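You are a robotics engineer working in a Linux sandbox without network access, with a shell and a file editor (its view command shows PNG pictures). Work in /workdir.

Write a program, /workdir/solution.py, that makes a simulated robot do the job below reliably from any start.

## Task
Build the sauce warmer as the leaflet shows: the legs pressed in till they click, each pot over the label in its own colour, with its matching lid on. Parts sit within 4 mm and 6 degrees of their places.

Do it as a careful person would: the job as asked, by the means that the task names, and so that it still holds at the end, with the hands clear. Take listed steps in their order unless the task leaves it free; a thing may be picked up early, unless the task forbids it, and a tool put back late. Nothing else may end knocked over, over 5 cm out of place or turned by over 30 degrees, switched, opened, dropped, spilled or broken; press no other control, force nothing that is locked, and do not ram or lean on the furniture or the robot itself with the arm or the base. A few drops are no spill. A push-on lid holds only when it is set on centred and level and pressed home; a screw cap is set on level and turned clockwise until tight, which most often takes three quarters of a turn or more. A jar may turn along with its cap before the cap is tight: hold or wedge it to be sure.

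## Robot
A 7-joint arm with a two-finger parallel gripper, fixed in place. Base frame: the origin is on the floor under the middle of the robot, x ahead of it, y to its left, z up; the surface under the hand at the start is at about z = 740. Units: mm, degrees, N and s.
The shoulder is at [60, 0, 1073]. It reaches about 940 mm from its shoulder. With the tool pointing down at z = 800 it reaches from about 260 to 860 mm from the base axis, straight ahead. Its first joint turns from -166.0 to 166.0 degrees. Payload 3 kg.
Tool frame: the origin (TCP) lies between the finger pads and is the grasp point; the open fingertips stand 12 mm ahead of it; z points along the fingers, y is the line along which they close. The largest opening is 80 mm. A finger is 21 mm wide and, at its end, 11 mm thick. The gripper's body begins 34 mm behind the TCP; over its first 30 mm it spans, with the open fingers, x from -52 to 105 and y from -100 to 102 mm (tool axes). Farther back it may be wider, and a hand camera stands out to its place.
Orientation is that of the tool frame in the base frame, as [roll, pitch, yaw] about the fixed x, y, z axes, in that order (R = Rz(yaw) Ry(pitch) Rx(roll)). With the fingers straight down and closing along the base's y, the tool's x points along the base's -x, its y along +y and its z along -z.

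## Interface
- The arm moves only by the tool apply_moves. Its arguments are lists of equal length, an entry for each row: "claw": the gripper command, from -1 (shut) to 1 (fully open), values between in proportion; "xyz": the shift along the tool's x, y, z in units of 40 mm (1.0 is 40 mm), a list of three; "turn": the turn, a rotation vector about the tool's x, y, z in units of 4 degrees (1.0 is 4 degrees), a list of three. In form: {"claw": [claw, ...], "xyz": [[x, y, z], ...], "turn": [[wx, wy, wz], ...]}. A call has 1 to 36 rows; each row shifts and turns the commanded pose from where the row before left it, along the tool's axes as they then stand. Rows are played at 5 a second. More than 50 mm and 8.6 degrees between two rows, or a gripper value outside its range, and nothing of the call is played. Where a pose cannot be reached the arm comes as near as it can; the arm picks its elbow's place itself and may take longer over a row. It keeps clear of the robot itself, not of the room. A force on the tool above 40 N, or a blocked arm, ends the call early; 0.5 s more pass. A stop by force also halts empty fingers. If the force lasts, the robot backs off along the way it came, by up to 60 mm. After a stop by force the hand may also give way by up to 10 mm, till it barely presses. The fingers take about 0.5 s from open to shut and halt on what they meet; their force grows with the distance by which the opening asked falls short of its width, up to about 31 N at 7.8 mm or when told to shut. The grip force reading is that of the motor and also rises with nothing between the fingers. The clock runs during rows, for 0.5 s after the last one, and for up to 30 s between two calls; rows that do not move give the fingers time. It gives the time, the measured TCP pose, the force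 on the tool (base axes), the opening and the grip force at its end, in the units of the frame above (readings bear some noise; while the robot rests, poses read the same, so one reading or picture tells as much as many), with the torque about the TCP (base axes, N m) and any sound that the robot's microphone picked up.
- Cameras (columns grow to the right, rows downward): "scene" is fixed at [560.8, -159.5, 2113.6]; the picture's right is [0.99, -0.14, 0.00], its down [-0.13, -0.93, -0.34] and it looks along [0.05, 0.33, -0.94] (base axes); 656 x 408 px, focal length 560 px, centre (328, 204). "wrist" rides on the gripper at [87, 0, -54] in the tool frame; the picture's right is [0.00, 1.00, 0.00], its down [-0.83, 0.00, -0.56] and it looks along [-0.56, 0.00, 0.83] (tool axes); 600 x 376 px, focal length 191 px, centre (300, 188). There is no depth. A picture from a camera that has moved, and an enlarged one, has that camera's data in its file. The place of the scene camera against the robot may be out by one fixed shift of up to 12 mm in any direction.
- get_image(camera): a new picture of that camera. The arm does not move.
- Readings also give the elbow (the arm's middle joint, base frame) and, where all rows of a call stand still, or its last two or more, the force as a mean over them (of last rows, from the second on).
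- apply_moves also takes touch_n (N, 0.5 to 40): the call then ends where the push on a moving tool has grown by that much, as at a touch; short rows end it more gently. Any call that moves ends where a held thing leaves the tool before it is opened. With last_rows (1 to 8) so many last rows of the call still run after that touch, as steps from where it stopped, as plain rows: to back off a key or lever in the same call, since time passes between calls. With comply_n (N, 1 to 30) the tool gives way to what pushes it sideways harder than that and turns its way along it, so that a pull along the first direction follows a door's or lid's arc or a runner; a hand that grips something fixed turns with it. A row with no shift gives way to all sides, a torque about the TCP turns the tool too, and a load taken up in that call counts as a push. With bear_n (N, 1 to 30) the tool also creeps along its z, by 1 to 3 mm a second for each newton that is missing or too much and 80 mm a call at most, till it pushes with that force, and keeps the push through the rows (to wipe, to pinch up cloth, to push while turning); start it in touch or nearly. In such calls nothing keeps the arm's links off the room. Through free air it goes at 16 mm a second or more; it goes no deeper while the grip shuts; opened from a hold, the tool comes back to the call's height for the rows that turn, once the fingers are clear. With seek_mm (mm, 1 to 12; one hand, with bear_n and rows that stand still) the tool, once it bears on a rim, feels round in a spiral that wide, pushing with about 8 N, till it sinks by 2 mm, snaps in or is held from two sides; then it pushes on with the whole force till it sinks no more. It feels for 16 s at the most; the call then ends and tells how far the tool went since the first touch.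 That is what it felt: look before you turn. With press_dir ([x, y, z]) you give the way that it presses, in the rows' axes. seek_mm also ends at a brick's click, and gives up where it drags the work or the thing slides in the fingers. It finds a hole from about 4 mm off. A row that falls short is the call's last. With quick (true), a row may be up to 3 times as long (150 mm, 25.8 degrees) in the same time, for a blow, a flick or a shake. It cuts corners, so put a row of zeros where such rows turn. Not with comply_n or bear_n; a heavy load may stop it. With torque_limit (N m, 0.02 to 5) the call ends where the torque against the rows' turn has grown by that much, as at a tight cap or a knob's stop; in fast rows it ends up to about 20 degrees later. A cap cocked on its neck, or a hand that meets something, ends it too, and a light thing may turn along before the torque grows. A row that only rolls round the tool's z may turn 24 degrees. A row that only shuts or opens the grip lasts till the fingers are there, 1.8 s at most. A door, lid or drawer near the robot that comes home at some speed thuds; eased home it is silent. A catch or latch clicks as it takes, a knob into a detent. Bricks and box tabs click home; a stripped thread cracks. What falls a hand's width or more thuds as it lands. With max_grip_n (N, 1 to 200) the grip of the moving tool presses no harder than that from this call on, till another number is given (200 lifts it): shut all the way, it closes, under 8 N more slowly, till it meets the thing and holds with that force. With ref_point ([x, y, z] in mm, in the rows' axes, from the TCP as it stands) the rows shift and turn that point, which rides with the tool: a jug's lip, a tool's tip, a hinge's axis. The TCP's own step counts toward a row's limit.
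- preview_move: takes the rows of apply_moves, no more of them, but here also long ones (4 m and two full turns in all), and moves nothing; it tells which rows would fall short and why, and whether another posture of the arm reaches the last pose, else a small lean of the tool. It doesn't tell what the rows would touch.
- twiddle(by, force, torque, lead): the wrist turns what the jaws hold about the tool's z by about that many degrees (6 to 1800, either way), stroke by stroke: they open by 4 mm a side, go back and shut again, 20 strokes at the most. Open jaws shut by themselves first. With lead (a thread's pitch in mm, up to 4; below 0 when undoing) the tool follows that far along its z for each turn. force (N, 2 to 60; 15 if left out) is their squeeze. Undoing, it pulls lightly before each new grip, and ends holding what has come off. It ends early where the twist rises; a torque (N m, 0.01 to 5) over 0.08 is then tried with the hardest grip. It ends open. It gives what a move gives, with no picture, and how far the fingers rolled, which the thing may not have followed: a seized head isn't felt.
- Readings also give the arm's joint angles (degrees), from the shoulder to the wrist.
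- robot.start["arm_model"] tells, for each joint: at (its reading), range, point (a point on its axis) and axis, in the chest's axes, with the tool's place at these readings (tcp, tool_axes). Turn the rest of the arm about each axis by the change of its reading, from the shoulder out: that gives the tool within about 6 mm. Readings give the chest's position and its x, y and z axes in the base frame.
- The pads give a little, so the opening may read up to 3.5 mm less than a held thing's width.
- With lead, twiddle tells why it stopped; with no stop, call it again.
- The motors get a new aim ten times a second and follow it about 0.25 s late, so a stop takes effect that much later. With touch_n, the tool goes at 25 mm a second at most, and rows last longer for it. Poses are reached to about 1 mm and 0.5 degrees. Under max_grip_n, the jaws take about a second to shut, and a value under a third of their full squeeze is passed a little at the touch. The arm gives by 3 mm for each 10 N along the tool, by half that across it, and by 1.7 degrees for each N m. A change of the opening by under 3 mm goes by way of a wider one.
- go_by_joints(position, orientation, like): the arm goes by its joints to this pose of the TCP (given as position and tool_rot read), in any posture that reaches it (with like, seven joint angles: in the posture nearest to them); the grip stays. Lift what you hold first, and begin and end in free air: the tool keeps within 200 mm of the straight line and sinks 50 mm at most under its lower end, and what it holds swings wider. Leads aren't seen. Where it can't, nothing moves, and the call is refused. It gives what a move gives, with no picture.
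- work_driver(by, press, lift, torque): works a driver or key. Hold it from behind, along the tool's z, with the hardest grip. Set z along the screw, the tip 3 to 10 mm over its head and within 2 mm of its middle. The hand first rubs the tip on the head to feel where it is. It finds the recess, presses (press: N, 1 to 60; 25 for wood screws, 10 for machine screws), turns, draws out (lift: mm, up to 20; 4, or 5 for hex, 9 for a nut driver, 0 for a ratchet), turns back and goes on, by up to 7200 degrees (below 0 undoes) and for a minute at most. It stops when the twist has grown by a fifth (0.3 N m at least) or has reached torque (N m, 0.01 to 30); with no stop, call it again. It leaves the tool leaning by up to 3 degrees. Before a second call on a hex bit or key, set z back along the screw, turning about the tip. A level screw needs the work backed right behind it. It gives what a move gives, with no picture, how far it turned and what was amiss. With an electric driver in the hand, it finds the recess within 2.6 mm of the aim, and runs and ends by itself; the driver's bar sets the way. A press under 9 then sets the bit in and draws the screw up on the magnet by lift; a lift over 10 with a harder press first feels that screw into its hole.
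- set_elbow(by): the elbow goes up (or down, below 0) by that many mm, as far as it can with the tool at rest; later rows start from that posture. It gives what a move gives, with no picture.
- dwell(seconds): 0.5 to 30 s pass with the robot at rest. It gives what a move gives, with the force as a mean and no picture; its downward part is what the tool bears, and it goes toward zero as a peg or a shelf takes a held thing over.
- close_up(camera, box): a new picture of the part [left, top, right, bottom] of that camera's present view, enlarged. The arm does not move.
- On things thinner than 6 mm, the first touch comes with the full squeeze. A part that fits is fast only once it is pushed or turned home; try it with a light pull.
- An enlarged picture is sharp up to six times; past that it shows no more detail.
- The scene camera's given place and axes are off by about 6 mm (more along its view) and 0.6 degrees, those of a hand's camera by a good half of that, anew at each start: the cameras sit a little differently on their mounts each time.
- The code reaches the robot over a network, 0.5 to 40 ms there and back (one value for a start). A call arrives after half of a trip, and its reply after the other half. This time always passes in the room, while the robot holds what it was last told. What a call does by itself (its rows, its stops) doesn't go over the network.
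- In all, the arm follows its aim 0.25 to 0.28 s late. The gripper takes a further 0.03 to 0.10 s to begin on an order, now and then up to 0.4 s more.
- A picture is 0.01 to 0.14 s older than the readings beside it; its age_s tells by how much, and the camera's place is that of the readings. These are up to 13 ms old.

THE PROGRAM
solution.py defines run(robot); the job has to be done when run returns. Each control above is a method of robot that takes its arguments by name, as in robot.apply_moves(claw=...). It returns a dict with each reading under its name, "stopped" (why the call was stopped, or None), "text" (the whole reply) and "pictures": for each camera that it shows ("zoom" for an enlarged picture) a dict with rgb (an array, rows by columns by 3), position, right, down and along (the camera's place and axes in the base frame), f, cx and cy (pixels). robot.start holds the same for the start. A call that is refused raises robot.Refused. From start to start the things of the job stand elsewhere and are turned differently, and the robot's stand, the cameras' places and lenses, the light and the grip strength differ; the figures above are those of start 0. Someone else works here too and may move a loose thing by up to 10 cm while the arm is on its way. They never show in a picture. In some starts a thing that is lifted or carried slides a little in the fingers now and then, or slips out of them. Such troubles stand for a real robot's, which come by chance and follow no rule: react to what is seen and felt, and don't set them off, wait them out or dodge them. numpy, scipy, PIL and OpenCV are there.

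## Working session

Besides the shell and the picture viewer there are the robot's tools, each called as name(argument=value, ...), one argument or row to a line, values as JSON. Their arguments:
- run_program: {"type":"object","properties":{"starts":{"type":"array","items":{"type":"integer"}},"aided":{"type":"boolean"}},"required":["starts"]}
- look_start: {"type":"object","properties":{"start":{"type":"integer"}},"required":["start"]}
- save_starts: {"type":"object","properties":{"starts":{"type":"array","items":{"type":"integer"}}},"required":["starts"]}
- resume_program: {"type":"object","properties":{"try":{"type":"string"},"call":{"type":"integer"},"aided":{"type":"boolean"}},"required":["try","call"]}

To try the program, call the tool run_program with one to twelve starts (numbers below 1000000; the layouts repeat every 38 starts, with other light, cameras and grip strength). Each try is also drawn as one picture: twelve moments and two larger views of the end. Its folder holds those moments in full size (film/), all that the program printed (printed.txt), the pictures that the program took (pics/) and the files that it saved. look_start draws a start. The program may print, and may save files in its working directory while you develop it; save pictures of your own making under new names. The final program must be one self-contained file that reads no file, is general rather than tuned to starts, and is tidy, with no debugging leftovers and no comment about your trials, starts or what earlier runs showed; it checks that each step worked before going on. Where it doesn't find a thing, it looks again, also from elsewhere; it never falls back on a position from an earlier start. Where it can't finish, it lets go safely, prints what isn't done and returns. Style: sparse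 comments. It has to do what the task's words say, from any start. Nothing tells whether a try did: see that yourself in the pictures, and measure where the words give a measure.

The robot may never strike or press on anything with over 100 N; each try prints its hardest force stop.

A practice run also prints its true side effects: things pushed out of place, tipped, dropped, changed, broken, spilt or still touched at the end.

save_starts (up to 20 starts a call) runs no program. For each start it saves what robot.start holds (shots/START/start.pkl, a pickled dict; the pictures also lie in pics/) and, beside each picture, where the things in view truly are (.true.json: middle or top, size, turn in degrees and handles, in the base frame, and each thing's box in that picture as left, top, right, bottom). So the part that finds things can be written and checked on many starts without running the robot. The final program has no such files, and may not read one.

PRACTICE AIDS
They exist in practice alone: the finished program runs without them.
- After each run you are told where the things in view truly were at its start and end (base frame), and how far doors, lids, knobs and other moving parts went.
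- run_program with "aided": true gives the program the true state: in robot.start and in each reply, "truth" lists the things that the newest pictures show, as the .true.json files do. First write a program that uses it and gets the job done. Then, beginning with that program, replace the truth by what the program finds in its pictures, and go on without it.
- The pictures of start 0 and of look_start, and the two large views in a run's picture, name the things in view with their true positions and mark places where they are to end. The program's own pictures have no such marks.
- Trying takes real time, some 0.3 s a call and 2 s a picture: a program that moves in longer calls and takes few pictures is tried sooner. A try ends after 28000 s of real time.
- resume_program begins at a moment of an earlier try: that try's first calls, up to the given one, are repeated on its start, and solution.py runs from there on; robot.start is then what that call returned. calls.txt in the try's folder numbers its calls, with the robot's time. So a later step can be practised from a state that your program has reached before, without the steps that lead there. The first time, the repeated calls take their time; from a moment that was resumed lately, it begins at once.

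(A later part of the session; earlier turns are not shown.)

```bash
cd /workdir; cat src/a_geometry.py src/b_views.py
```

```text
"""Builds the sauce warmer: tealights, legs, plate, pots, lids. Units: mm, degrees, N."""
from copy import copy
from dataclasses import dataclass
from itertools import permutations, product

import cv2
import numpy as np
from scipy.ndimage import gaussian_filter1d, map_coordinates
from scipy.optimize import least_squares, minimize
from scipy.spatial.transform import Rotation

TABLE = 740.0
TRAY_FLOOR, TRAY_RIM = TABLE + 4, TABLE + 14
BASE_TOP = TABLE + 22
SHOULDER = np.array([60.0, 0.0, 1073.0])
COLOURS = ("red", "black", "pink")

# Places on the base, from the middle of its top; the labels lie towards -y.
PITCH, ROW, LABEL_ROW = 82.2, 8.4, -49.8
CORNERS = [(x, y) for x in (-124.2, 124.2) for y in (-34.1, 34.1)]
LEG_SEAT, WELL_SEAT, PLATE_SEAT, POT_SEAT, LID_SEAT = -14.0, -6.0, 78.0, 45.0, 88.0


# ---------------------------------------------------------------- geometry

def pose(x=0.0, y=0.0, z=0.0, yaw=0.0):
    T = np.eye(4)
    c, s = np.cos(np.radians(yaw)), np.sin(np.radians(yaw))
    T[:2, :2] = [[c, -s], [s, c]]
    T[:3, 3] = x, y, z
    return T


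def twist(v):
    """Pose from a shift and a rotation vector."""
    T = np.eye(4)
    T[:3, :3] = Rotation.from_rotvec(v[3:], degrees=True).as_matrix()
    T[:3, 3] = v[:3]
    return T


def pitched(angle):
    return twist([0, 0, 0, 0, angle, 0])


def hand_pose(p, yaw, tilt=0.0):
    """Fingers down, leaning by tilt towards the camera's side, which faces yaw + 180."""
    return pose(*p, yaw) @ pitched(180.0 + tilt)


def inverse(T):
    return np.linalg.inv(T)


def apply(T, points):
    return np.asarray(points, float) @ T[:3, :3].T + T[:3, 3]


def shifted(T, x=0.0, y=0.0, z=0.0):
    return pose(x, y, z) @ T


def yaw_of(T):
    return np.degrees(np.arctan2(T[1, 0], T[0, 0]))


def lean_of(T):
    return np.degrees(np.arccos(np.clip(T[2, 2], -1, 1)))


def heading(T):
    """The way that a thing leans or lies, from its foot to its top."""
    return np.degrees(np.arctan2(T[1, 2], T[0, 2]))


def azimuth(p):
    return np.degrees(np.arctan2(p[1] - SHOULDER[1], p[0] - SHOULDER[0]))


def wrap(angle, low=-180.0):
    return (angle - low) % 360.0 + low


def apart(A, B):
    return np.hypot(*(A[:2, 3] - B[:2, 3]))


def unit(v):
    return v / np.maximum(np.linalg.norm(v, axis=-1, keepdims=True), 1e-9)


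def grid(*axes):
    return np.stack(np.meshgrid(*axes, indexing="ij"), -1).reshape(-1, len(axes)).astype(float)


# ---------------------------------------------------------------- pictures

WOOD = np.array([170.0, 128.0, 90.0])


def ramp(x, low, high):
    return np.clip((x - low) / (high - low), 0, 1)


def colour_classes(rgb):
    """Soft colour classes of white-balanced pixels."""
    r, g, b = np.moveaxis(np.log(rgb + 8.0), -1, 0)
    u, v, light = r - g, b - g, rgb.mean(-1)
    neutral = ramp(abs(u), 0.24, 0.15) * ramp(abs(v), 0.28, 0.18)
    green = ramp(u, -0.02, -0.09) * ramp(u, -0.6, -0.45) * ramp(v, 0.03, -0.05) * ramp(v, -0.5, -0.38)
    warm = ramp(u, 0.38, 0.55)
    return {
        "wood": ramp(abs(u - 0.29), 0.2, 0.12) * ramp(v, -0.14, -0.22) * ramp(light, 35, 60),
        "green": green,
        "red": ramp(u, 0.55, 0.8) * ramp(v, 0.08, -0.02),
        "pink": warm * ramp(v, 0.02, 0.12),
        "black": ramp(light, 85, 45) * ramp(abs(u - 0.05), 0.3, 0.2) * ramp(v, -0.16, -0.06) * (1 - green),
        "slate": ramp(light, 140, 100) * ramp(abs(u), 0.2, 0.1) * ramp(v, -0.1, -0.02),
        "pale": ramp(light, 90, 140) * neutral * (1 - green),
    }


class Eye:
    """What is learnt about the wrist camera: its true seat on the hand and its colour gains."""

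    def __init__(self):
        self.mount = np.zeros(6)
        self.gain = np.ones(3)

    def balance(self, views):
        rgb = np.concatenate([v.raw[v.free][::7] for v in views]) + 1.0
        u, v = np.log(rgb[:, 0] / rgb[:, 1]), np.log(rgb[:, 2] / rgb[:, 1])
        wood = (u > 0.08) & (u < 0.6) & (v < -0.12) & (v > -0.75) & (u - v > 0.4) & (rgb.mean(1) > 45)
        if wood.sum() > 200:
            self.gain = WOOD / np.median(rgb[wood], 0)


class View:
    def __init__(self, picture, eye, tool, gap):
        self.eye, self.tool = eye, tool
        self.raw = np.asarray(picture["rgb"], np.float32)[..., :3]
        self.f, self.centre = picture["f"], np.array([picture["cx"], picture["cy"]])
        self.given = np.eye(4)
        self.given[:3] = np.column_stack([picture[k] for k in ("right", "down", "along", "position")])
        self.free = np.ones(self.raw.shape[:2], bool)
        self.hide_hand(gap)
        self.known = None

    def camera(self, mount=None):
        return self.given @ twist(self.eye.mount if mount is None else mount)

    def project(self, points, mount=None):
        q = apply(inverse(self.camera(mount)), points)
        return self.centre + self.f * q[..., :2] / np.maximum(q[..., 2:], 1.0)

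    def hide(self, points):
        """Leaves out what lies behind the hull of these points."""
        uv = np.clip(self.project(points), -2e4, 2e4).astype(np.int32)
        self.free = cv2.fillConvexPoly(self.free.astype(np.uint8), cv2.convexHull(uv), 0) > 0

    def hide_hand(self, gap):
        m = 1.5 if self.eye.mount.any() else 4.0
        self.hide(apply(self.tool, grid((-32, 32 + m), (-104, 104), (-60, -34 + m))))
        for side in (-1, 1):
            def section(inner, outer, z):
                return grid((-10.5 - m, 10.5 + m), side * (gap / 2 + np.array([inner - m, outer + m])), (z,))
            self.hide(apply(self.tool, np.vstack([section(0, 11, 12 + m), section(0, 11, -8)])))
            self.hide(apply(self.tool, np.vstack([section(0, 11, -8), section(8, 27, -34)])))

    def without(self, hulls):
        view = copy(self)
        for points in hulls:
            view.hide(points)
        return view

    def vivid(self):
        """The view with its colours raised and its shading played down."""
        view, level = copy(self), np.log(self.raw * self.eye.gain + 8)
        light = level.mean(-1, keepdims=True)
        view.raw = ((100 + 300 * (level - light) + 40 * (light - 4.5)) / self.eye.gain).astype(np.float32)
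        return view

    def sample(self, image, uv):
        uv = (uv - 0.5).astype(np.float32)
        return cv2.remap(image, uv[..., 0], uv[..., 1], cv2.INTER_LINEAR)

    def sees(self, uv):
        return self.sample(self.free.astype(np.float32), uv) > 0.99

    def classes(self):
        if self.known is None:
            self.known = colour_classes(cv2.GaussianBlur(self.raw, (0, 0), 0.7) * self.eye.gain.astype(np.float32))
        return self.known

    def compare(self, earlier):
        """Adds the class "new": what an earlier picture from the same place didn't show, table and trays apart."""
        marks = grid((-100, 100), (-100, 100), (TABLE,)) + self.tool[:3, 3] * (1, 1, 0)
        warp = cv2.getPerspectiveTransform(*(v.project(marks).astype(np.float32) for v in (earlier, self)))
        now, then = (cv2.GaussianBlur(rgb, (0, 0), 0.7) for rgb in
                     (self.raw, cv2.warpPerspective(earlier.raw, warp, self.free.shape[::-1], borderMode=cv2.BORDER_REPLICATE)))
        then *= np.median((now[self.free] + 1) / (then[self.free] + 1), 0)
        change = np.maximum(now - cv2.dilate(then, None), cv2.erode(then, None) - now).max(-1) / (0.1 * then.mean(-1) + 5)
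        known = self.classes()
        known["new"] = (ramp(change, 0.4, 1.4) * (1 - known["green"]) * (1 - 0.7 * known["wood"])).astype(np.float32)

    def share(self, colour, points):
        """How much of these points has that colour; None if they aren't in view."""
        uv = self.project(points)[None]
        seen = self.sees(uv)
        return float(self.sample(self.classes()[colour], uv)[seen].mean()) if seen.mean() > 0.4 else None


def patch(half_x, half_y, x=0.0, y=0.0):
    return grid(np.linspace(-half_x, half_x, int(half_x) + 1) + x, np.linspace(-half_y, half_y, int(half_y) + 1) + y)


def frame(half_x, half_y, width):
    p = patch(half_x + width, half_y + width)
    return p[(abs(p[:, 0]) >= half_x) | (abs(p[:, 1]) >= half_y)]


def annulus(inner, outer, x=0.0):
    p = patch(outer, outer)
    r = np.hypot(*p.T)
    return p[(r >= inner) & (r <= outer)] + (x, 0)


class Chart:
    """The views' colour classes, merged on level planes."""

    def __init__(self, views, centre, radius, cell):
        self.views, self.cell = views, cell
        self.origin = np.asarray(centre[:2], float) - radius
        steps = np.arange(0, 2 * radius + 1, cell)
        self.xy = np.stack(np.meshgrid(steps, steps), -1) + self.origin
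        self.warps, self.layers = {}, {}

    def layer(self, colour, z):
        if z not in self.warps:
            points = np.dstack([self.xy, np.full(self.xy.shape[:2], z)])
            self.warps[z] = []
            for view in self.views:
                uv, ray = view.project(points), points - view.camera()[:3, 3]
                weight = view.sees(uv) * ray[..., 2] ** 2 / (ray ** 2).sum(-1)
                self.warps[z].append((uv, (weight ** 1.5).astype(np.float32)))
        if (colour, z) not in self.layers:
            total = sum(w * v.sample(sum(v.classes()[c] for c in colour.split("+")), uv)
                        for v, (uv, w) in zip(self.views, self.warps[z]))
            self.layers[colour, z] = total / (sum(w for _, w in self.warps[z]) + 0.01)
        return self.layers[colour, z]

    def response(self, template, yaw):
        total = 0
        for colour, z, points, weight in template:
            cells = np.rint(points @ pose(yaw=yaw)[:2, :2].T / self.cell).astype(int)
            n = abs(cells).max()
            kernel = np.zeros((2 * n + 1, 2 * n + 1), np.float32)
            np.add.at(kernel, (cells[:, 1] + n, cells[:, 0] + n), weight / len(cells))
            total = total + cv2.filter2D(self.layer(colour, z), -1, kernel, borderType=cv2.BORDER_CONSTANT)
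        return total

    def score(self, template, x, y, yaw):
        total = 0.0
        for colour, z, points, weight in template:
            cells = (points @ pose(yaw=yaw)[:2, :2].T + (x, y) - self.origin) / self.cell
            total += weight * map_coordinates(self.layer(colour, z), cells.T[::-1], order=1).mean()
        return total

    def find(self, template, yaws=(0.0,), allowed=True):
        """Best place of a template, a list of (colour, height, points, weight), and its score."""
        best = (-np.inf,)
        for yaw in yaws:
            response = np.where(allowed, self.response(template, yaw), -9.0)
            at = np.unravel_index(response.argmax(), response.shape)
            best = max(best, (response[at], *self.xy[at], yaw))
        if best[0] < 0:
            return pose(*best[1:3], 0, best[3]), 0.0
        start = np.array(best[1:])
        result = minimize(lambda v: -self.score(template, *v), start, method="Nelder-Mead", options={
            "initial_simplex": np.vstack([start, start + np.diag([self.cell, self.cell, 2.0])]),
            "xatol": 0.2, "fatol": 1e-3, "maxfev": 120})
        return pose(*result.x[:2], 0, result.x[2] if len(yaws) > 1 else yaws[0]), -result.fun

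    def beyond(self, poses, distance):
        mask = np.ones(self.xy.shape[:2], bool)
        for T in poses:
            mask &= np.hypot(*np.moveaxis(self.xy - T[:2, 3], -1, 0)) > distance
        return mask


def plate_template(z):
    holes = np.vstack([annulus(0, 20, k * PITCH) for k in (-1, 0, 1)])
    sheet = patch(132, 42)
    sheet = sheet[np.hypot((sheet[:, 0] + PITCH / 2) % PITCH - PITCH / 2, sheet[:, 1]) > 29]
    return [("pale", z, sheet, 0.5), ("green+wood", z, sheet, -0.5),
            ("green+wood", z, holes, 0.25), ("green+wood", z, frame(139, 49, 8), 0.25)]


BASE_TEMPLATE = [("slate", BASE_TOP, patch(140, 46, y=13), 0.6), ("slate", BASE_TOP, frame(156, 75, 10), -0.5),
                 ("red+pink", BASE_TOP, patch(118, 7, y=LABEL_ROW), 1.0)]
TRAY_TEMPLATE = [("green", TRAY_RIM - 2, frame(106, 146, 12), 1.0), ("green", TRAY_RIM - 2, frame(122, 162, 12), -1.0)]
RACK_TEMPLATE = [("wood", TABLE + 26, patch(104, 10), 0.6), ("green", TABLE + 26, patch(104, 10), -0.4),
                 ("green", TABLE + 26, frame(112, 16, 8), 0.4)]
LEAFLET_TEMPLATE = [("pale", TABLE, patch(204, 7, y=10), 1.0), ("pale", TABLE, patch(230, 7, y=-10), -0.6),
                    ("pale", TABLE, np.vstack([patch(9, 6, x, 6) for x in (-226, 226)]), -0.6)]


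def part_template(kind, colour, floor):
    if kind == "plate":
        return plate_template(floor + 5)
    if kind == "tealight":
        return [("pale", floor + 16, annulus(0, 16), 1.0), ("pale", floor + 16, annulus(22, 28), -1.0)]
    if kind == "lid":
        z = floor + 10
        own = [(colour, z, annulus(0, 24), 0.7), (colour, z, annulus(32, 38), -0.7)]
    else:
        z = floor + 48
        own = [(colour, z, annulus(23, 28), 1.0), (colour, z, annulus(33, 39), -0.7), (colour, z, annulus(0, 18), -0.3)]
    return own + [("green+wood", z, annulus(0, 25), -0.3), ("green+wood", z, annulus(33, 39), 0.3)]


def fallen_template(kind, colour, floor):
    if kind == "leg":
        sides = np.vstack([patch(46, 3, y=y) for y in (-16, 16)])
        return [("new", floor + 7, patch(46, 3), 1.0), ("new", floor + 7, sides, -0.7)]
    if kind == "plate":
        return plate_template(floor + 12)
    z, r = {"tealight": (floor + 14, 13), "pot": (floor + 30, 22), "lid": (floor + 12, 18)}[kind]
    return [(c, z, points, weight) for c in ("new", colour or "pale")
            for points, weight in ((annulus(0, r), 0.5), (annulus(r + 16, r + 22), -0.3))]
```

```bash
cd /workdir; cat src/c_edges.py src/e_arm.py
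```

```text
# ---------------------------------------------------------------- edge fitting
# An outline has a row for each edge point: place, tangent, outward direction, the sign of the step in
# brightness going outward (0: any), the side it shows on (1: near, -1: far, 0: all), and its rounding.
FLANK = 2

def rows(places, tangents, normals, step, side, rounding=0.0):
    n = len(places)
    columns = [np.broadcast_to(c, (n, 3)) for c in (places, tangents, normals)]
    return np.hstack(columns + [np.tile((step, side, rounding), (n, 1))])


def circle(r, z, x=0.0, y=0.0, step=0, side=0, rounding=0.0, n=40):
    a = np.linspace(0, 2 * np.pi, n, endpoint=False)
    out = np.column_stack([np.cos(a), np.sin(a), 0 * a])
    return rows((x, y, z) + r * out, np.cross((0, 0, 1), out), out, step, side, rounding)


def flanks(r, low, high, n=14):
    """The two silhouette lines of an upright cylinder; facing() puts them where an eye sees them."""
    places = grid((r,), (0,), np.linspace(low, high, n))
    return np.vstack([rows(places, (0, 0, 1), (0, s, 0), 0, FLANK) for s in (-1, 1)])


def rim(r, z, face, n=32):
    """The edge of a cylinder's top (face 1) or bottom (face -1), for a view from any side."""
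    near = circle(r, z, side=1, n=n)
    return np.vstack([near, rows(near[:, :3], near[:, 3:6], (0, 0, face), 0, 1)])


def facing(outline, eye):
    """The part of an outline that shows from there."""
    outline = outline.copy()
    flank = outline[:, 10] == FLANK
    r, side = outline[flank, 0], outline[flank, 7]
    angle = np.arctan2(eye[1], eye[0]) + side * np.arccos(np.minimum(r / np.hypot(*eye[:2]), 1))
    outline[flank, 6:8] = np.column_stack([np.cos(angle), np.sin(angle)])
    outline[flank, :2] = outline[flank, 6:8] * r[:, None]
    return outline[flank | (((eye - outline[:, :3]) * outline[:, 6:9]).sum(1) * outline[:, 10] >= 0)]


def rectangle(half_x, half_y, z, x=0.0, y=0.0, step=0, side=0, spacing=5.0):
    parts = []
    for out, depth, half in (((1, 0, 0), half_x, half_y), ((0, 1, 0), half_y, half_x)):
        along = np.linspace(-0.85, 0.85, max(5, int(2 * half / spacing)))[:, None] * half
        for normal in (np.array(out), -np.array(out)):
            tangent = np.cross((0, 0, 1), normal)
            parts.append(rows((x, y, z) + normal * depth + along * tangent, tangent, normal, step, side))
    return np.vstack(parts)


def base_outline(holes=range(4), wells=range(3)):
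    parts = [rectangle(145, 63.5, 0, step=1, side=-1, spacing=9)]
    parts += [rectangle(39.5, 10.25, 0, k * PITCH, LABEL_ROW, step=-1) for k in (-1, 0, 1)]
    parts += [circle(6.25, 0, CORNERS[k][0], CORNERS[k][1] + ROW, step=1, n=32) for k in holes]
    parts += [circle(20, 0, (k - 1) * PITCH, ROW, step=1) for k in wells]
    return np.vstack(parts)


def plate_outline(holes=range(3), pins=True):
    parts = [rectangle(135, 45, 5, spacing=6)] + [circle(26, 5, (k - 1) * PITCH, n=48) for k in holes]
    return np.vstack(parts + [circle(4.25, 5, x, y, n=12) for x, y in CORNERS if pins])


RACK_PLACES = (-90.0, -30.0, 30.0, 90.0)
RACK_OUTLINE = np.vstack([rectangle(110, 13, 0, side=-1)] + [circle(7, 0, x, step=1, n=24) for x in RACK_PLACES])
OUTLINES = {
    "tealight": circle(18.55, 16, n=60),
    "pot": np.vstack([circle(22, 50, n=60), circle(28.4, 48.9, side=-1, rounding=0.5), circle(29, 39, side=1),
                      circle(24.9, 4.6, side=1)]),
    "lid": np.vstack([circle(26.9, 10.4, side=-1, n=60), circle(26.8, 7.1, side=1, n=60), circle(6.3, 30.5, n=20),
                      circle(7.9, 28.8, side=-1, n=20)]),
    "leg": np.vstack([circle(5.8, 91.6, side=1), flanks(6, 22, 88)]),
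    "plate": plate_outline(),
}
ALL_ROUND = {
    "tealight": np.vstack([rim(18.55, 16, 1), rim(18.5, 0.2, -1), flanks(18.5, 2, 14, 6)]),
    "pot": np.vstack([rim(28.6, 49, 1), rim(22, 50, 1)[32:], circle(29, 39, side=1), rim(24.6, 0.5, -1), flanks(25, 5, 34, 10),
                      flanks(29, 40, 47, 4)]),
    "lid": np.vstack([rim(26.9, 10.2, 1), rim(26.8, 7.1, -1), rim(7.5, 29.5, 1, 12), rim(21, 0.3, -1)[32:]]),
    "leg": np.vstack([flanks(6, 3, 89, 24), flanks(3.9, 93, 98, 12), flanks(2.3, 100.7, 101.3, 2), rim(5.6, 0, -1, 16),
                      rim(5.8, 91.6, 1, 16)]),
    "plate": OUTLINES["plate"],
}


class Scan:
    """Edge strength across each visible point of an outline in one view, over +-width mm."""

    def __init__(self, view, outline, T, width, mount=None):
        self.view = view
        camera = view.camera(mount)
        outline = facing(outline, apply(inverse(T), camera[:3, 3]))
        at = lambda d: view.project(apply(T, outline[:, :3] + d), mount)
        uv = at(0)
        normal = unit(at(0.1 * outline[:, 3:6]) - uv) @ [[0, 1], [-1, 0]]
        normal *= np.sign(((at(0.1 * outline[:, 6:9]) - uv) * normal).sum(1))[:, None]
        mm = np.maximum(apply(inverse(camera) @ T, outline[:, :3])[:, 2], 1.0) / view.f
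        typical = np.median(mm)
        self.step = max(typical / 2, width / 40)
        blur = max(0.9 * typical, 0.25, width / 12)
        reach, margin = int(max(width, 1.5 * typical) / self.step) + 1, int(2 * blur / self.step) + 1
        offsets = np.arange(-reach - margin, reach + margin + 1) * self.step
        path = uv[:, None] + normal[:, None] * ((offsets + outline[:, 11:]) / mm[:, None])[..., None]
        seen = view.sees(path)
        keep = seen[:, reach + margin]
        colour = view.sample(view.raw, path) * view.eye.gain
        slope = gaussian_filter1d(colour, blur / self.step, axis=1, order=1) * (2.5 * blur / self.step)
        strength = np.where(outline[:, 9:10] == 0, np.sqrt((slope ** 2).mean(-1)), slope.mean(-1) * outline[:, 9:10])
        strength /= np.sqrt(colour.mean((1, 2)) + 20)[:, None]
        clear = cv2.erode(seen.astype(np.uint8), np.ones((1, 2 * margin + 1), np.uint8))
        self.strength = np.maximum(strength * clear, 0)[keep, margin:-margin]
        self.offsets = offsets[margin:-margin]
        self.points, self.uv, self.across = outline[keep, :3], uv[keep], (normal * mm[:, None])[keep]
        self.pixel = typical

    def moved(self, T, mount):
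        return ((self.view.project(apply(T, self.points), mount) - self.uv) * self.across).sum(1)

    def edges(self):
        """Offset and weight of the likeliest edge at each point."""
        s = self.strength
        peaks = (s[:, 1:-1] >= s[:, :-2]) & (s[:, 1:-1] > s[:, 2:])
        nearness = 1 - 0.6 * (self.offsets[1:-1] / self.offsets[-1]) ** 2
        k = (s[:, 1:-1] * peaks * nearness).argmax(1)
        i = np.arange(len(s))
        a, b, c = s[i, k], s[i, k + 1], s[i, k + 2]
        offset = self.offsets[k + 1] + self.step * np.clip(0.5 * (a - c) / (a - 2 * b + c - 1e-9), -1, 1)
        return offset, peaks[i, k] * ramp(b, 0.25, 1.2)

    def votes(self, shifts):
        k = np.clip(np.rint((shifts - self.offsets[0]) / self.step).astype(int), -1, len(self.offsets))
        return np.pad(np.tanh(self.strength / 1.5), ((0, 0), (0, 1)))[np.arange(len(k))[:, None], k].sum(0)


def fit(views, outline, start, spread, search=0.0, widths=(3.0, 2.0, 1.2, 1.0), calibrate=False):
    """Moves an outline onto the views' edges; returns its pose and the share of it that was found.

    spread is the doubt in each of the six freedoms of start (0: fixed). With search, shifts up to
    that size, and turns in proportion, are tried first. With calibrate, the camera's seat on the hand is fitted as well.
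    """
    if not views:
        return start, 0.0
    eye = views[0].eye
    spread = np.r_[spread, (3, 3, 3, 0.5, 0.5, 0.5) if calibrate else np.zeros(6)]
    free = np.flatnonzero(spread)
    x = np.r_[np.zeros(6), eye.mount]

    def linearise(width):
        scans = [Scan(v, outline, start @ twist(x[:6]), width, x[6:]) for v in views]
        scans = [s for s in scans if len(s.points) > 3]
        if not scans:
            return scans, None
        nudged = [x + 0.02 * np.eye(12)[k] for k in free]
        return scans, [np.column_stack([s.moved(start @ twist(n[:6]), n[6:]) / 0.02 for n in nudged]) for s in scans]

    if search:
        box = spread * search / spread[:3].max()
        scans, slopes = linearise(1.2 * search + 0.7 * np.radians(box[3:6].max()) * abs(outline[:, :3]).max())
        dice, best = np.random.default_rng(0), np.zeros((1, len(free)))
        for scale in (1.0, 0.3, 0.2, 0.1, 0.05) if scans else ():
            trials = np.repeat(best, 200 * len(free) ** 2 // len(best), 0)
            trials = np.clip(trials + scale * box[free] * dice.uniform(-1, 1, trials.shape), -box[free], box[free])
            best = trials[np.argsort(-sum(s.votes(J @ trials.T) for s, J in zip(scans, slopes)))[:40]]
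        x[free] += best[0]
    found = 0.0
    for width in widths:
        scans, slopes = linearise(width)
        if not scans:
            return start, 0.0
        offset, weight = (np.concatenate(c) for c in zip(*(s.edges() for s in scans)))
        pixel = np.concatenate([np.full(len(s.points), s.pixel) for s in scans])
        J, change, prior = np.vstack(slopes), np.zeros(len(free)), 1 / spread[free] ** 2
        noise = np.hypot(0.15, 0.3 * pixel)
        for _ in range(6):
            w = 0.3 * weight / noise ** 2 / (1 + ((offset - J @ change) / np.maximum(noise, width / 4)) ** 2)
            change = np.linalg.solve(J.T * w @ J + np.diag(prior), J.T @ (w * offset) - prior * x[free])
        x[free] += change
        found = float(np.mean(weight * (abs(offset - J @ change) < 2.5 * noise)))
    if calibrate:
        eye.mount = x[6:]
    return start @ twist(x[:6]), found


def fit_about(pivot, views, outline, start, *args):
    """Like fit, with the turns taken about a point of the outline's frame."""
    T, found = fit(views, outline - np.pad(pivot, (0, 9)), start @ pose(*pivot), *args)
    return T @ inverse(pose(*pivot)), found


LEVEL = np.array([5, 5, 0, 0, 0, 3.0])
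STANDING = np.array([5, 5, 0, 0, 0, 0.0])
LEANING = np.array([0.8, 0.8, 0, 4, 4, 0])


# ---------------------------------------------------------------- the arm

class Setback(Exception):
    """A step that didn't work and may be tried again after a new look."""


class Arm:
    def __init__(self, robot):
        self.robot, self.eye = robot, Eye()
        self.read(robot.start)
        self.aim, self.claw = self.tool.copy(), 1.0
        picture = robot.start["pictures"]["wrist"]
        self.size = np.array(np.shape(picture["rgb"])[1::-1])
        self.lens = View(picture, self.eye, self.tool, self.gap)

    def read(self, reply):
        self.tool = pose(*reply["position"])
        self.tool[:3, :3] = Rotation.from_euler("xyz", reply["tool_rot"], degrees=True).as_matrix()
        self.gap, self.heard = reply["finger_gap"], str(reply.get("heard", ""))

    def play(self, poses, **options):
        """Runs through the poses; returns why it ended early, or None."""
        for first in range(0, len(poses), 36):
            chunk = poses[first:first + 36]
            steps = [inverse(A) @ B for A, B in zip([self.aim] + chunk, chunk)]
            try:
                reply = self.robot.apply_moves(
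                    claw=[self.claw] * len(steps), xyz=[(s[:3, 3] / 40).tolist() for s in steps],
                    turn=[(Rotation.from_matrix(s[:3, :3]).as_rotvec(degrees=True) / 4).tolist() for s in steps], **options)
            except self.robot.Refused as refusal:
                return f"refused: {refusal}"
            self.read(reply)
            self.aim = chunk[-1]
            missed = np.linalg.norm(self.aim[:3, 3] - self.tool[:3, 3]) > 15 or turn_between(self.aim, self.tool) > 5
            if reply["stopped"] or missed:
                self.aim = self.tool.copy()
                return reply["stopped"] or "the pose wasn't reached"
        return None

    def move(self, corners, step=40.0, rest=0, **options):
        poses = [T for A, B in zip([self.aim] + corners, corners) if not np.allclose(A, B) for T in path(A, B, step)]
        stop = self.play(poses + [corners[-1]] * rest, **options)
        if stop:
            raise Setback(f"a move ended early ({stop})")

    def rise(self, height, step=20.0, rest=0):
        self.move([shifted(self.aim, z=height)], step, rest)

    def open_to(self, gap, force=200):
        self.claw = float(np.clip(gap / 40 - 1, -1, 1))
        self.play([self.aim] * (3 if force > 30 else 7), max_grip_n=force)

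    def settle(self, goal, within=0.6, step=10.0):
        """Goes to a pose and takes out what the arm misses it by."""
        for gain in (0.7, 0.5, 0.4):
            self.move([goal], step, 1)
            self.aim = between(self.aim, self.tool, gain)
            if apart(goal, self.tool) < within and abs(goal[2, 3] - self.tool[2, 3]) < 1.2 and turn_between(goal, self.tool) < 0.7:
                break

    def lower(self, depth, touch, step):
        """Goes straight down; returns whether it touched something on the way."""
        return self.play(path(self.aim, shifted(self.aim, z=-depth), step), touch_n=touch) is not None

    def look(self, points=None, margin=0.0):
        """A wrist picture, enlarged on these points if there are any."""
        if points is None:
            picture = self.robot.get_image(camera="wrist")["pictures"]["wrist"]
        else:
            corners = (np.reshape(points, (-1, 1, 3)) + grid(*[(-margin, margin)] * 3)).reshape(-1, 3)
            uv = np.clip(self.lens.project(apply(self.lens.tool @ inverse(self.tool), corners)), 0, self.size)
            half = np.clip((np.ptp(uv, axis=0) / self.size).max(), 1 / 6, 0.98) * self.size / 2
            middle = np.clip((uv.min(0) + uv.max(0)) / 2, half, self.size - half)
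            box = [int(v) for v in np.r_[middle - half, middle + half]]
            picture = self.robot.close_up(camera="wrist", box=box)["pictures"]["zoom"]
        return View(picture, self.eye, self.tool, self.gap)
```

```bash
cd /workdir; cat src/d_planner.py
```

```text
# ---------------------------------------------------------------- clearance and reach
# A solid is a row: x, y, yaw, half length, half width, rounding, height of its top, slope of its lean towards y.

def solid(T, half_x, half_y, top, x=0.0, y=0.0, rounding=0.0, lean=0.0):
    return (*apply(T, (x, y, 0))[:2], yaw_of(T), half_x, half_y, rounding, top, lean)


def post(T, radius, top, x=0.0, y=0.0):
    return solid(T, 0, 0, top, x, y, radius)


def distance(points, solid):
    """From points to a solid's side, seen from above."""
    x, y, yaw, half_x, half_y, rounding, _, lean = solid
    c, s, dx, dy = np.cos(np.radians(yaw)), np.sin(np.radians(yaw)), points[..., 0] - x, points[..., 1] - y
    along = abs(c * dx + s * dy) - half_x
    across = (abs(c * dy - s * dx - lean * (points[..., 2] - TABLE)) - half_y) / np.hypot(1, lean)
    return np.hypot(np.maximum(along, 0), np.maximum(across, 0)) + np.minimum(np.maximum(along, across), 0) - rounding


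def beads(points, radius):
    return np.column_stack([points, np.full(len(points), radius)])


def shell(xs, ys, zs, radius):
    """Beads lining a box from the inside."""
    p = grid(*(np.linspace(a + radius, b - radius, int(np.ceil((b - a - 2 * radius) / (1.5 * radius))) + 1)
               for a, b in (xs, ys, zs)))
    return beads(p[((p == p.min(0)) | (p == p.max(0))).any(1)], radius)


HAND = np.vstack([
    shell((-35, 38), (-100, 102), (-52, -34), 8), shell((-52, 50), (-100, 102), (-90, -42), 14),
    shell((-52, 50), (-100, 102), (-130, -80), 22), shell((78, 114), (-16, 16), (-85, -49), 7),
    beads(np.linspace((30, 0, -97), (90, 0, -72), 5), 15), beads([(0, 0, -150), (0, 0, -175)], 46),
    beads([(0, 0, -220)], 54)])
FOREARM = np.array([(0, 0, 58), (80, 0, 55), (80, 80, 45), (45, 160, 55), (0, 240, 62)])
SIGHT = beads(np.linspace((80, 0, -50), (30, 0, -14), 5), 8)
FINGER = np.vstack([shell((-10.5, 10.5), (0, 11), (-8, 12), 2), shell((-10.5, 10.5), (2, 19), (-21, -8), 4),
                    shell((-10.5, 10.5), (6, 27), (-34, -21), 4)])


def wrist_of(T):
    """For one pose or many: the wrist's centre, its distance from the shoulder, the last joint's angle."""
    x, y, z, p = np.moveaxis(T[..., :3, :], -1, 0)
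    out = p - 207 * z - SHOULDER
    out = unit(out - (out * z).sum(-1, keepdims=True) * z)
    centre = p - 207 * z - 88 * out
    roll = np.degrees(np.arctan2((out * y).sum(-1), -(out * x).sum(-1)))
    return centre, np.linalg.norm(centre - SHOULDER, axis=-1), wrap(roll, -225.0)


def forearm_beads(poses):
    """Wrist and forearm with the elbow up, fanned out round the tool's axis because the arm picks its own elbow."""
    z, p = poses[:, :3, 2], poses[:, :3, 3]
    side = axle = unit(np.cross((0, 0, 1), p - SHOULDER))
    for _ in range(4):
        line = p - 207 * z - 88 * np.cross(z, axle) - SHOULDER
        stretch, line = np.linalg.norm(line, axis=1, keepdims=True), unit(line)
        dip = np.arccos(np.minimum((stretch ** 2 + 393 ** 2 - 327 ** 2) / (2 * 393 * stretch), 1)) + 0.21
        forearm = line * np.cos(dip) - unit((0, 0, 1) - line[:, 2:] * line) * np.sin(dip)
        axle = np.cross(z, forearm)
        axle = unit(axle * np.sign((axle * side).sum(1, keepdims=True)) + 0.03 * side)
    points = []
    for fan in np.radians((-25, 0, 25)):
        turned = axle * np.cos(fan) + np.cross(z, axle) * np.sin(fan)
        centre = p - 207 * z - 88 * np.cross(z, turned)
        points += [centre + across * turned - back * forearm for across, back, _ in FOREARM]
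    return np.stack(points, 1), np.tile(FOREARM[:, 2], 3)


def strain(T):
    """0 for an easy pose, growing towards the arm's limits, infinite beyond them."""
    _, stretch, roll = wrist_of(T)
    radius = np.linalg.norm(T[..., :2, 3] - SHOULDER[:2], axis=-1)
    reached = (stretch > 230) & (stretch < 714) & (abs(roll + 45) < 151) & (radius > 235)
    return np.where(reached, 2.5 * ramp(stretch, 690, 714) + ramp(abs(roll + 45), 120, 150), np.inf)


def clearance(poses, gap, solids, load=None):
    """Room between the solids and the hand with its load at each pose. Heights, being surer, count threefold."""
    finger = FINGER + (0, gap / 2, 0, 0)
    body = np.vstack([HAND, finger, finger * (1, -1, 1, 1)] + ([] if load is None else [load]))
    points, radii = forearm_beads(poses)
    points = np.hstack([body[:, :3] @ poses[:, :3, :3].transpose(0, 2, 1) + poses[:, None, :3, 3], points])
    radii = np.r_[body[:, 3], radii]
    low = points[..., 2] - radii
    room, lowest = np.minimum(low[:, :len(HAND)].min(1) - TRAY_FLOOR - 3, 30.0), low.min(0)
    middle = points.mean(0)
    reach = radii + 30 + 1.2 * np.linalg.norm(points - middle, axis=-1).max(0)
    for thing in solids:
        near = (lowest < thing[6] + 10) & (distance(middle, thing) < reach)
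        if near.any():
            level = distance(points[:, near], thing) - radii[near]
            room = np.minimum(room, np.maximum(level, 3 * (low[:, near] - thing[6])).min(1))
    return room


def crowding(room):
    return np.where(room < -1.0, np.inf, 12 * np.exp(-np.maximum(room, -1) / 3.0))


def between(A, B, share):
    """A pose on the way from A to B that turns the hand the way its last joint allows."""
    def split(T):
        yaw = np.degrees(np.arctan2(-T[0, 1], T[1, 1]))
        rest = Rotation.from_matrix((inverse(hand_pose((0, 0, 0), yaw)) @ T)[:3, :3]).as_rotvec(degrees=True)
        roll = wrist_of(T)[2]
        near = azimuth(A[:3, 3]) + wrap(azimuth(T[:3, 3]) - azimuth(A[:3, 3])) - roll
        return np.r_[T[:3, 3], near + wrap(yaw - near), rest]

    v = split(A) * (1 - share) + split(B) * share
    return hand_pose(v[:3], v[3]) @ twist(np.r_[0, 0, 0, v[4:]])


def path(A, B, step):
    turn = sum(turn_between(between(A, B, k / 4), between(A, B, (k + 1) / 4)) for k in range(4))
    n = int(max(np.linalg.norm(A[:3, 3] - B[:3, 3]) / step, turn / 8)) + 1
    return [between(A, B, (k + 1) / n) for k in range(n)]


def turn_between(A, B):
    return np.degrees(np.arccos(np.clip((np.trace(A[:3, :3].T @ B[:3, :3]) - 1) / 2, -1, 1)))


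def route(A, B, gap, solids, load=None):
    """Poses along a clear way from A to B, straight or bowed to one side. A load is carried as low as can be."""
    line = np.array([A] + path(A, B, 30))
    if load is not None:
        line[:, 2, 3] = min(A[2, 3], B[2, 3])
    side = unit(np.cross((0, 0, 1), B[:3, 3] - A[:3, 3]))
    swell = abs(np.sin(np.linspace(0, np.pi, len(line))))[:, None] ** 0.7
    steps = abs(np.subtract.outer(*[np.arange(len(line))] * 2))
    best = (np.inf, [shifted(T, z=max(1060 - T[2, 3], 0)) for T in (A, B)])
    for bow in (0, 50, -50, 100, -100, 170, -170):
        if 0.2 * abs(bow) >= best[0]:
            break
        poses, needed = line.copy(), np.full(len(line), np.inf)
        poses[:, :3, 3] += bow * swell * side
        for lift in (0, 10, 20, 35, 50, 70, 90, 115, 145, 180, 230, 290):
            blocked = np.flatnonzero(np.isinf(needed))
            if len(blocked):
                needed[blocked[clearance(shifted(poses[blocked], z=lift), gap, solids, load) > 15]] = lift
        if np.isfinite(needed).all():
            lifts = (needed - 45 * np.maximum(steps - 1, 0)).max(1)
            poses[:, 2, 3] += lifts
            for end, T in ((0, A), (-1, B)):
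                poses[:, 2, 3] = np.maximum(poses[:, 2, 3], T[2, 3] - 45 * np.maximum(steps[end] - 1, 0))
            stretch = wrist_of(poses)[1]
            if stretch.max() < 715 and stretch.min() > 220:
                best = min(best, (lifts.mean() + 0.2 * abs(bow), list(poses)), key=lambda b: b[0])
    return best[1] + [B]


# ---------------------------------------------------------------- parts and grips

@dataclass(frozen=True)
class Kind:
    tiers: tuple        # radius and top of each section
    tips: tuple         # heights on the part at which the fingertips may stand, best first
    width: float
    openings: tuple
    middle: float
    rests: tuple        # lean and height of the middle for each way that it can lie
    doubt: tuple        # how loosely such a pose is known
    hinges: tuple       # for standing it up: heights of the grip at first and at last, width there, the hand's turn


KINDS = {
    "tealight": Kind(((18.5, 16),), (8.5, 10.6), 36.4, (52, 45), 8, ((90, 18.5),), (4, 4, 4, 5, 5, 0), ((9, 9, 37, 60),)),
    "leg": Kind(((6, 104),), (66,), 11.3, (28,), 52, ((90, 6), (85, 10), (95, 10), (80, 15), (100, 15)), (0.7, 3, 5, 2, 1, 0),
                ((89, 71, 12, 0), (78, 66, 12, 0))),
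    "plate": Kind((), (-10,), 29.8, (44,), 2.5, (), (5, 5, 6, 4, 3, 3), ()),
    "pot": Kind(((29, 50),), (39.5,), 56.0, (76, 68), 25, ((82, 27),), (4, 4, 4, 5, 5, 0), ((44, 43, 58, 0),)),
    "lid": Kind(((27, 12), (8, 30)), (14.5,), 14.7, (34,), 15, ((45, 17), (136, 15)), (4, 4, 4, 5, 5, 0), ((8.5, 8, 54, 60),)),
}


@dataclass(eq=False)
class Part:
    kind: str
    colour: str
    T: np.ndarray = None
    seat: int = None
    floor: float = TABLE
    misses: int = 0
    bad_grips: tuple = ()

    @property
    def name(self):
        return f"{self.colour} {self.kind}".strip()

    @property
    def fallen(self):
        return lean_of(self.T) > 50

    def solids(self):
        if self.kind == "plate":
            return [solid(self.T, 135, 45, apply(self.T, grid((-135, 135), (-45, 45), (5,)))[:, 2].max())]
        along, slope = pose(*self.T[:3, 3], heading(self.T)), np.hypot(*self.T[:2, 2])
        return [solid(along, top * slope / 2, 0, self.T[2, 3] + max(top * self.T[2, 2], 0) + r * slope, top * slope / 2, 0, r)
                for r, top in KINDS[self.kind].tiers]

    def hull(self, T):
        if self.kind == "plate":
            return apply(T, grid((-137, 137), (-47, 47), (-2, 7)))
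        return apply(T, np.vstack([circle(r + 2, z, n=12)[:, :3] for r, top in KINDS[self.kind].tiers for z in (0, top)]))

    def beads(self, held):
        if self.kind == "plate":
            body = shell((-138, 138), (-48, 48), (-8, 12), 10)
        else:
            r = KINDS[self.kind].tiers[0][0]
            body = shell((-r, r), (-r, r), (-8, 4), 6) * (0.85, 0.85, 1, 1)
        return np.column_stack([apply(held, body[:, :3]), body[:, 3]])


@dataclass(eq=False)
class Grip:
    local: np.ndarray   # the tool in the part's frame
    width: float
    opening: float
    cost: float
    tool: np.ndarray = None
    swing: np.ndarray = None


def tip_drop(tilt):
    return 12 * np.cos(np.radians(tilt)) + 10.5 * abs(np.sin(np.radians(tilt)))


def grips_for(kind):
    spec = KINDS[kind]
    for tilt in (0, 8, 15, 22, 30, 37, 44, -8, -15, -22, -30):
        drop = tip_drop(tilt)
        cost = abs(tilt) / (12 if tilt > 0 else 6) * (2 if kind in ("leg", "plate") else 1)
        if kind == "plate":
            for side, yaw in grid((-1, 1), (0, 180)):
                yield Grip(hand_pose((side * PITCH / 2, 0, spec.tips[0] + drop), yaw + 90, tilt), 29.8, 44, cost)
                yield Grip(hand_pose((0, side * 35.5, spec.tips[0] + drop), yaw, tilt), 18.7, 34, cost + 3)
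            continue
        for i, tip in enumerate(spec.tips):
            for j, opening in enumerate(spec.openings):
                yield Grip(hand_pose((0, 0, tip + drop), 0, tilt), spec.width, opening, cost + 2 * i + j)


def turns_of(kind, turning=True):
    if kind == "plate":
        return (0, 180) if turning else (0,)
    return np.arange(0, 360, 5.0)


def likeness(poses, failed):
    return sum(8.0 * ((abs(poses - T) * (1, 1, 1, 0.02)).max((-1, -2)) < 0.3) for T in failed)


def best_pose(place, local, turns, gap, solids, roll=0.0, extra=None, avoid=()):
    """Cheapest tool pose that has local at place, of these turns about the vertical, and its cost."""
    poses = np.array([place @ pose(yaw=turn) @ local for turn in turns])
    cost = strain(poses) + abs(wrist_of(poses)[2] - roll) / 150
    cost += likeness(poses, avoid)
    reached = np.isfinite(cost)
    if reached.any():
        cost[reached] += crowding(clearance(poses[reached], gap, solids, extra))
    return cost.min(), poses[cost.argmin()]


def plan_swing(part, solids):
    """Best path for a hand that stands a fallen part up about the lower edge of its foot."""
    spec, lean, best = KINDS[part.kind], lean_of(part.T), (np.inf, None)
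    radius = spec.tiers[0][0]
    edge = apply(pose(*part.T[:3, 3], heading(part.T)) @ pitched(lean), (radius, 0, 0))
    for (n, (first, last, width, turn)), tilt, flip in product(enumerate(spec.hinges), (0, 15, -15, 30, -30), (0, 180)):
        swing = []
        for share in np.linspace(0, 1, 19):
            frame = pose(*edge[:2], edge[2] + share * (part.floor - edge[2]), heading(part.T)) @ pitched(lean * (1 - share))
            hinge = apply(frame, (-radius, 0, first + (last - first) * ramp(share, 0.65, 1)))
            pitch = tilt + turn * (0.5 - share)
            swing.append(pose(*hinge + (0, 0, tip_drop(pitch) - 5), heading(part.T)) @ pitched(pitch) @ hand_pose((0, 0, 0), flip))
        swing = np.array(swing)
        cost = 2 * n + abs(tilt) / 8 + strain(swing).max() + likeness(swing[0], part.bad_grips)
        if cost < best[0]:
            cost += crowding(min(clearance(swing[:1], width + 12, solids)[0], clearance(swing, width, solids).min()))
            best = min(best, (cost, Grip(None, width, width + 12, cost, swing[0], swing)), key=lambda o: o[0])
    return best


def plan_grip(part, seat, solids):
    """Best grip that can both take the part where it lies and, if seat is given, put it there."""
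    if part.fallen:
        return plan_swing(part, solids)
    best = (np.inf, None)
    for grip in sorted(grips_for(part.kind), key=lambda g: g.cost):
        if grip.cost >= best[0]:
            break
        cost, grip.tool = best_pose(part.T, grip.local, turns_of(part.kind, False), grip.opening, solids,
                                    extra=SIGHT, avoid=part.bad_grips)
        if seat is not None and cost + grip.cost < best[0]:
            cost += best_pose(seat, grip.local, turns_of(part.kind), grip.width + 10, solids, wrist_of(grip.tool)[2])[0]
        best = min(best, (cost + grip.cost, grip), key=lambda o: o[0])
    return best


class World:
    def __init__(self):
        self.base = self.rack = self.leaflet = None
        self.trays, self.labels = [], COLOURS
        self.parts = [Part(kind, "") for kind in ["plate"] + ["leg"] * 4 + ["tealight"] * 3]
        self.parts += [Part(kind, colour) for kind in ("lid", "pot") for colour in COLOURS]

    def every(self, kind, colour=None):
        return [p for p in self.parts if p.kind == kind and colour in (None, p.colour)]

    def seated(self, kind):
        return {p.seat: p for p in self.every(kind) if p.seat is not None}

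    def floor(self, T):
        """Height of what lies under a place."""
        if (abs((inverse(self.base) @ T)[:2, 3]) < (145, 63.5)).all():
            return BASE_TOP + (PLATE_SEAT + 5) * (bool(self.seated("plate")) and T[2, 3] > BASE_TOP + 50)
        inside = any((abs((inverse(tray) @ T)[:2, 3]) < (116, 156)).all() for tray in self.trays)
        return TRAY_FLOOR if inside else TABLE

    def seat(self, kind, k, measured=True):
        x = (k - 1) * PITCH
        if kind == "leg":
            return self.base @ pose(CORNERS[k][0], CORNERS[k][1] + ROW, LEG_SEAT)
        if kind == "plate":
            return self.base @ pose(0, ROW, PLATE_SEAT)
        place = self.base @ pose(x, ROW, {"tealight": WELL_SEAT, "pot": POT_SEAT, "lid": LID_SEAT}[kind])
        if measured and kind == "pot" and self.seated("plate"):
            plate = self.seated("plate")[0].T
            place[:2, 3] = min((apply(plate, (s * x, 0, 0)) for s in (-1, 1)), key=lambda p: np.linalg.norm(p - place[:3, 3]))[:2]
        if measured and kind == "lid" and k in self.seated("pot"):
            place[:2, 3] = self.seated("pot")[k].T[:2, 3]
        return place

    def loose(self, *kinds):
        return [p for p in self.parts if p.kind in kinds and p.seat is None and p.T is not None]

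    def lost(self, *kinds):
        return [p for p in self.parts if p.kind in kinds and p.T is None]

    def move_warmer(self, change):
        self.base = change @ self.base
        for part in self.parts:
            if part.seat is not None:
                part.T = change @ part.T

    def solids(self, *without, finished=False):
        found = []
        if self.base is not None:
            found.append(solid(self.base, 145, 63.5, BASE_TOP))
        if self.rack is not None:
            found.append(solid(self.rack, 110, 13, self.rack[2, 3]))
        if self.leaflet is not None:
            found += [solid(self.leaflet, 212, 60, TABLE + 270, y=57, lean=0.5), solid(self.leaflet, 1500, 50, 2000, y=245)]
        for tray in self.trays:
            found += [solid(tray, 3, 160, TRAY_RIM, x=s * 117.5) for s in (-1, 1)]
            found += [solid(tray, 120, 3, TRAY_RIM, y=s * 157.5) for s in (-1, 1)]
        for part in self.parts:
            if part not in without and part.T is not None:
                found += part.solids()
        if finished:
            found.append(solid(self.base, 135, 45, BASE_TOP + 90, y=ROW))
            found += [s for k in range(3) for kind in ("pot", "lid") for s in Part(kind, "", self.seat(kind, k, False)).solids()]
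        return np.array(found).reshape(-1, 8)
```

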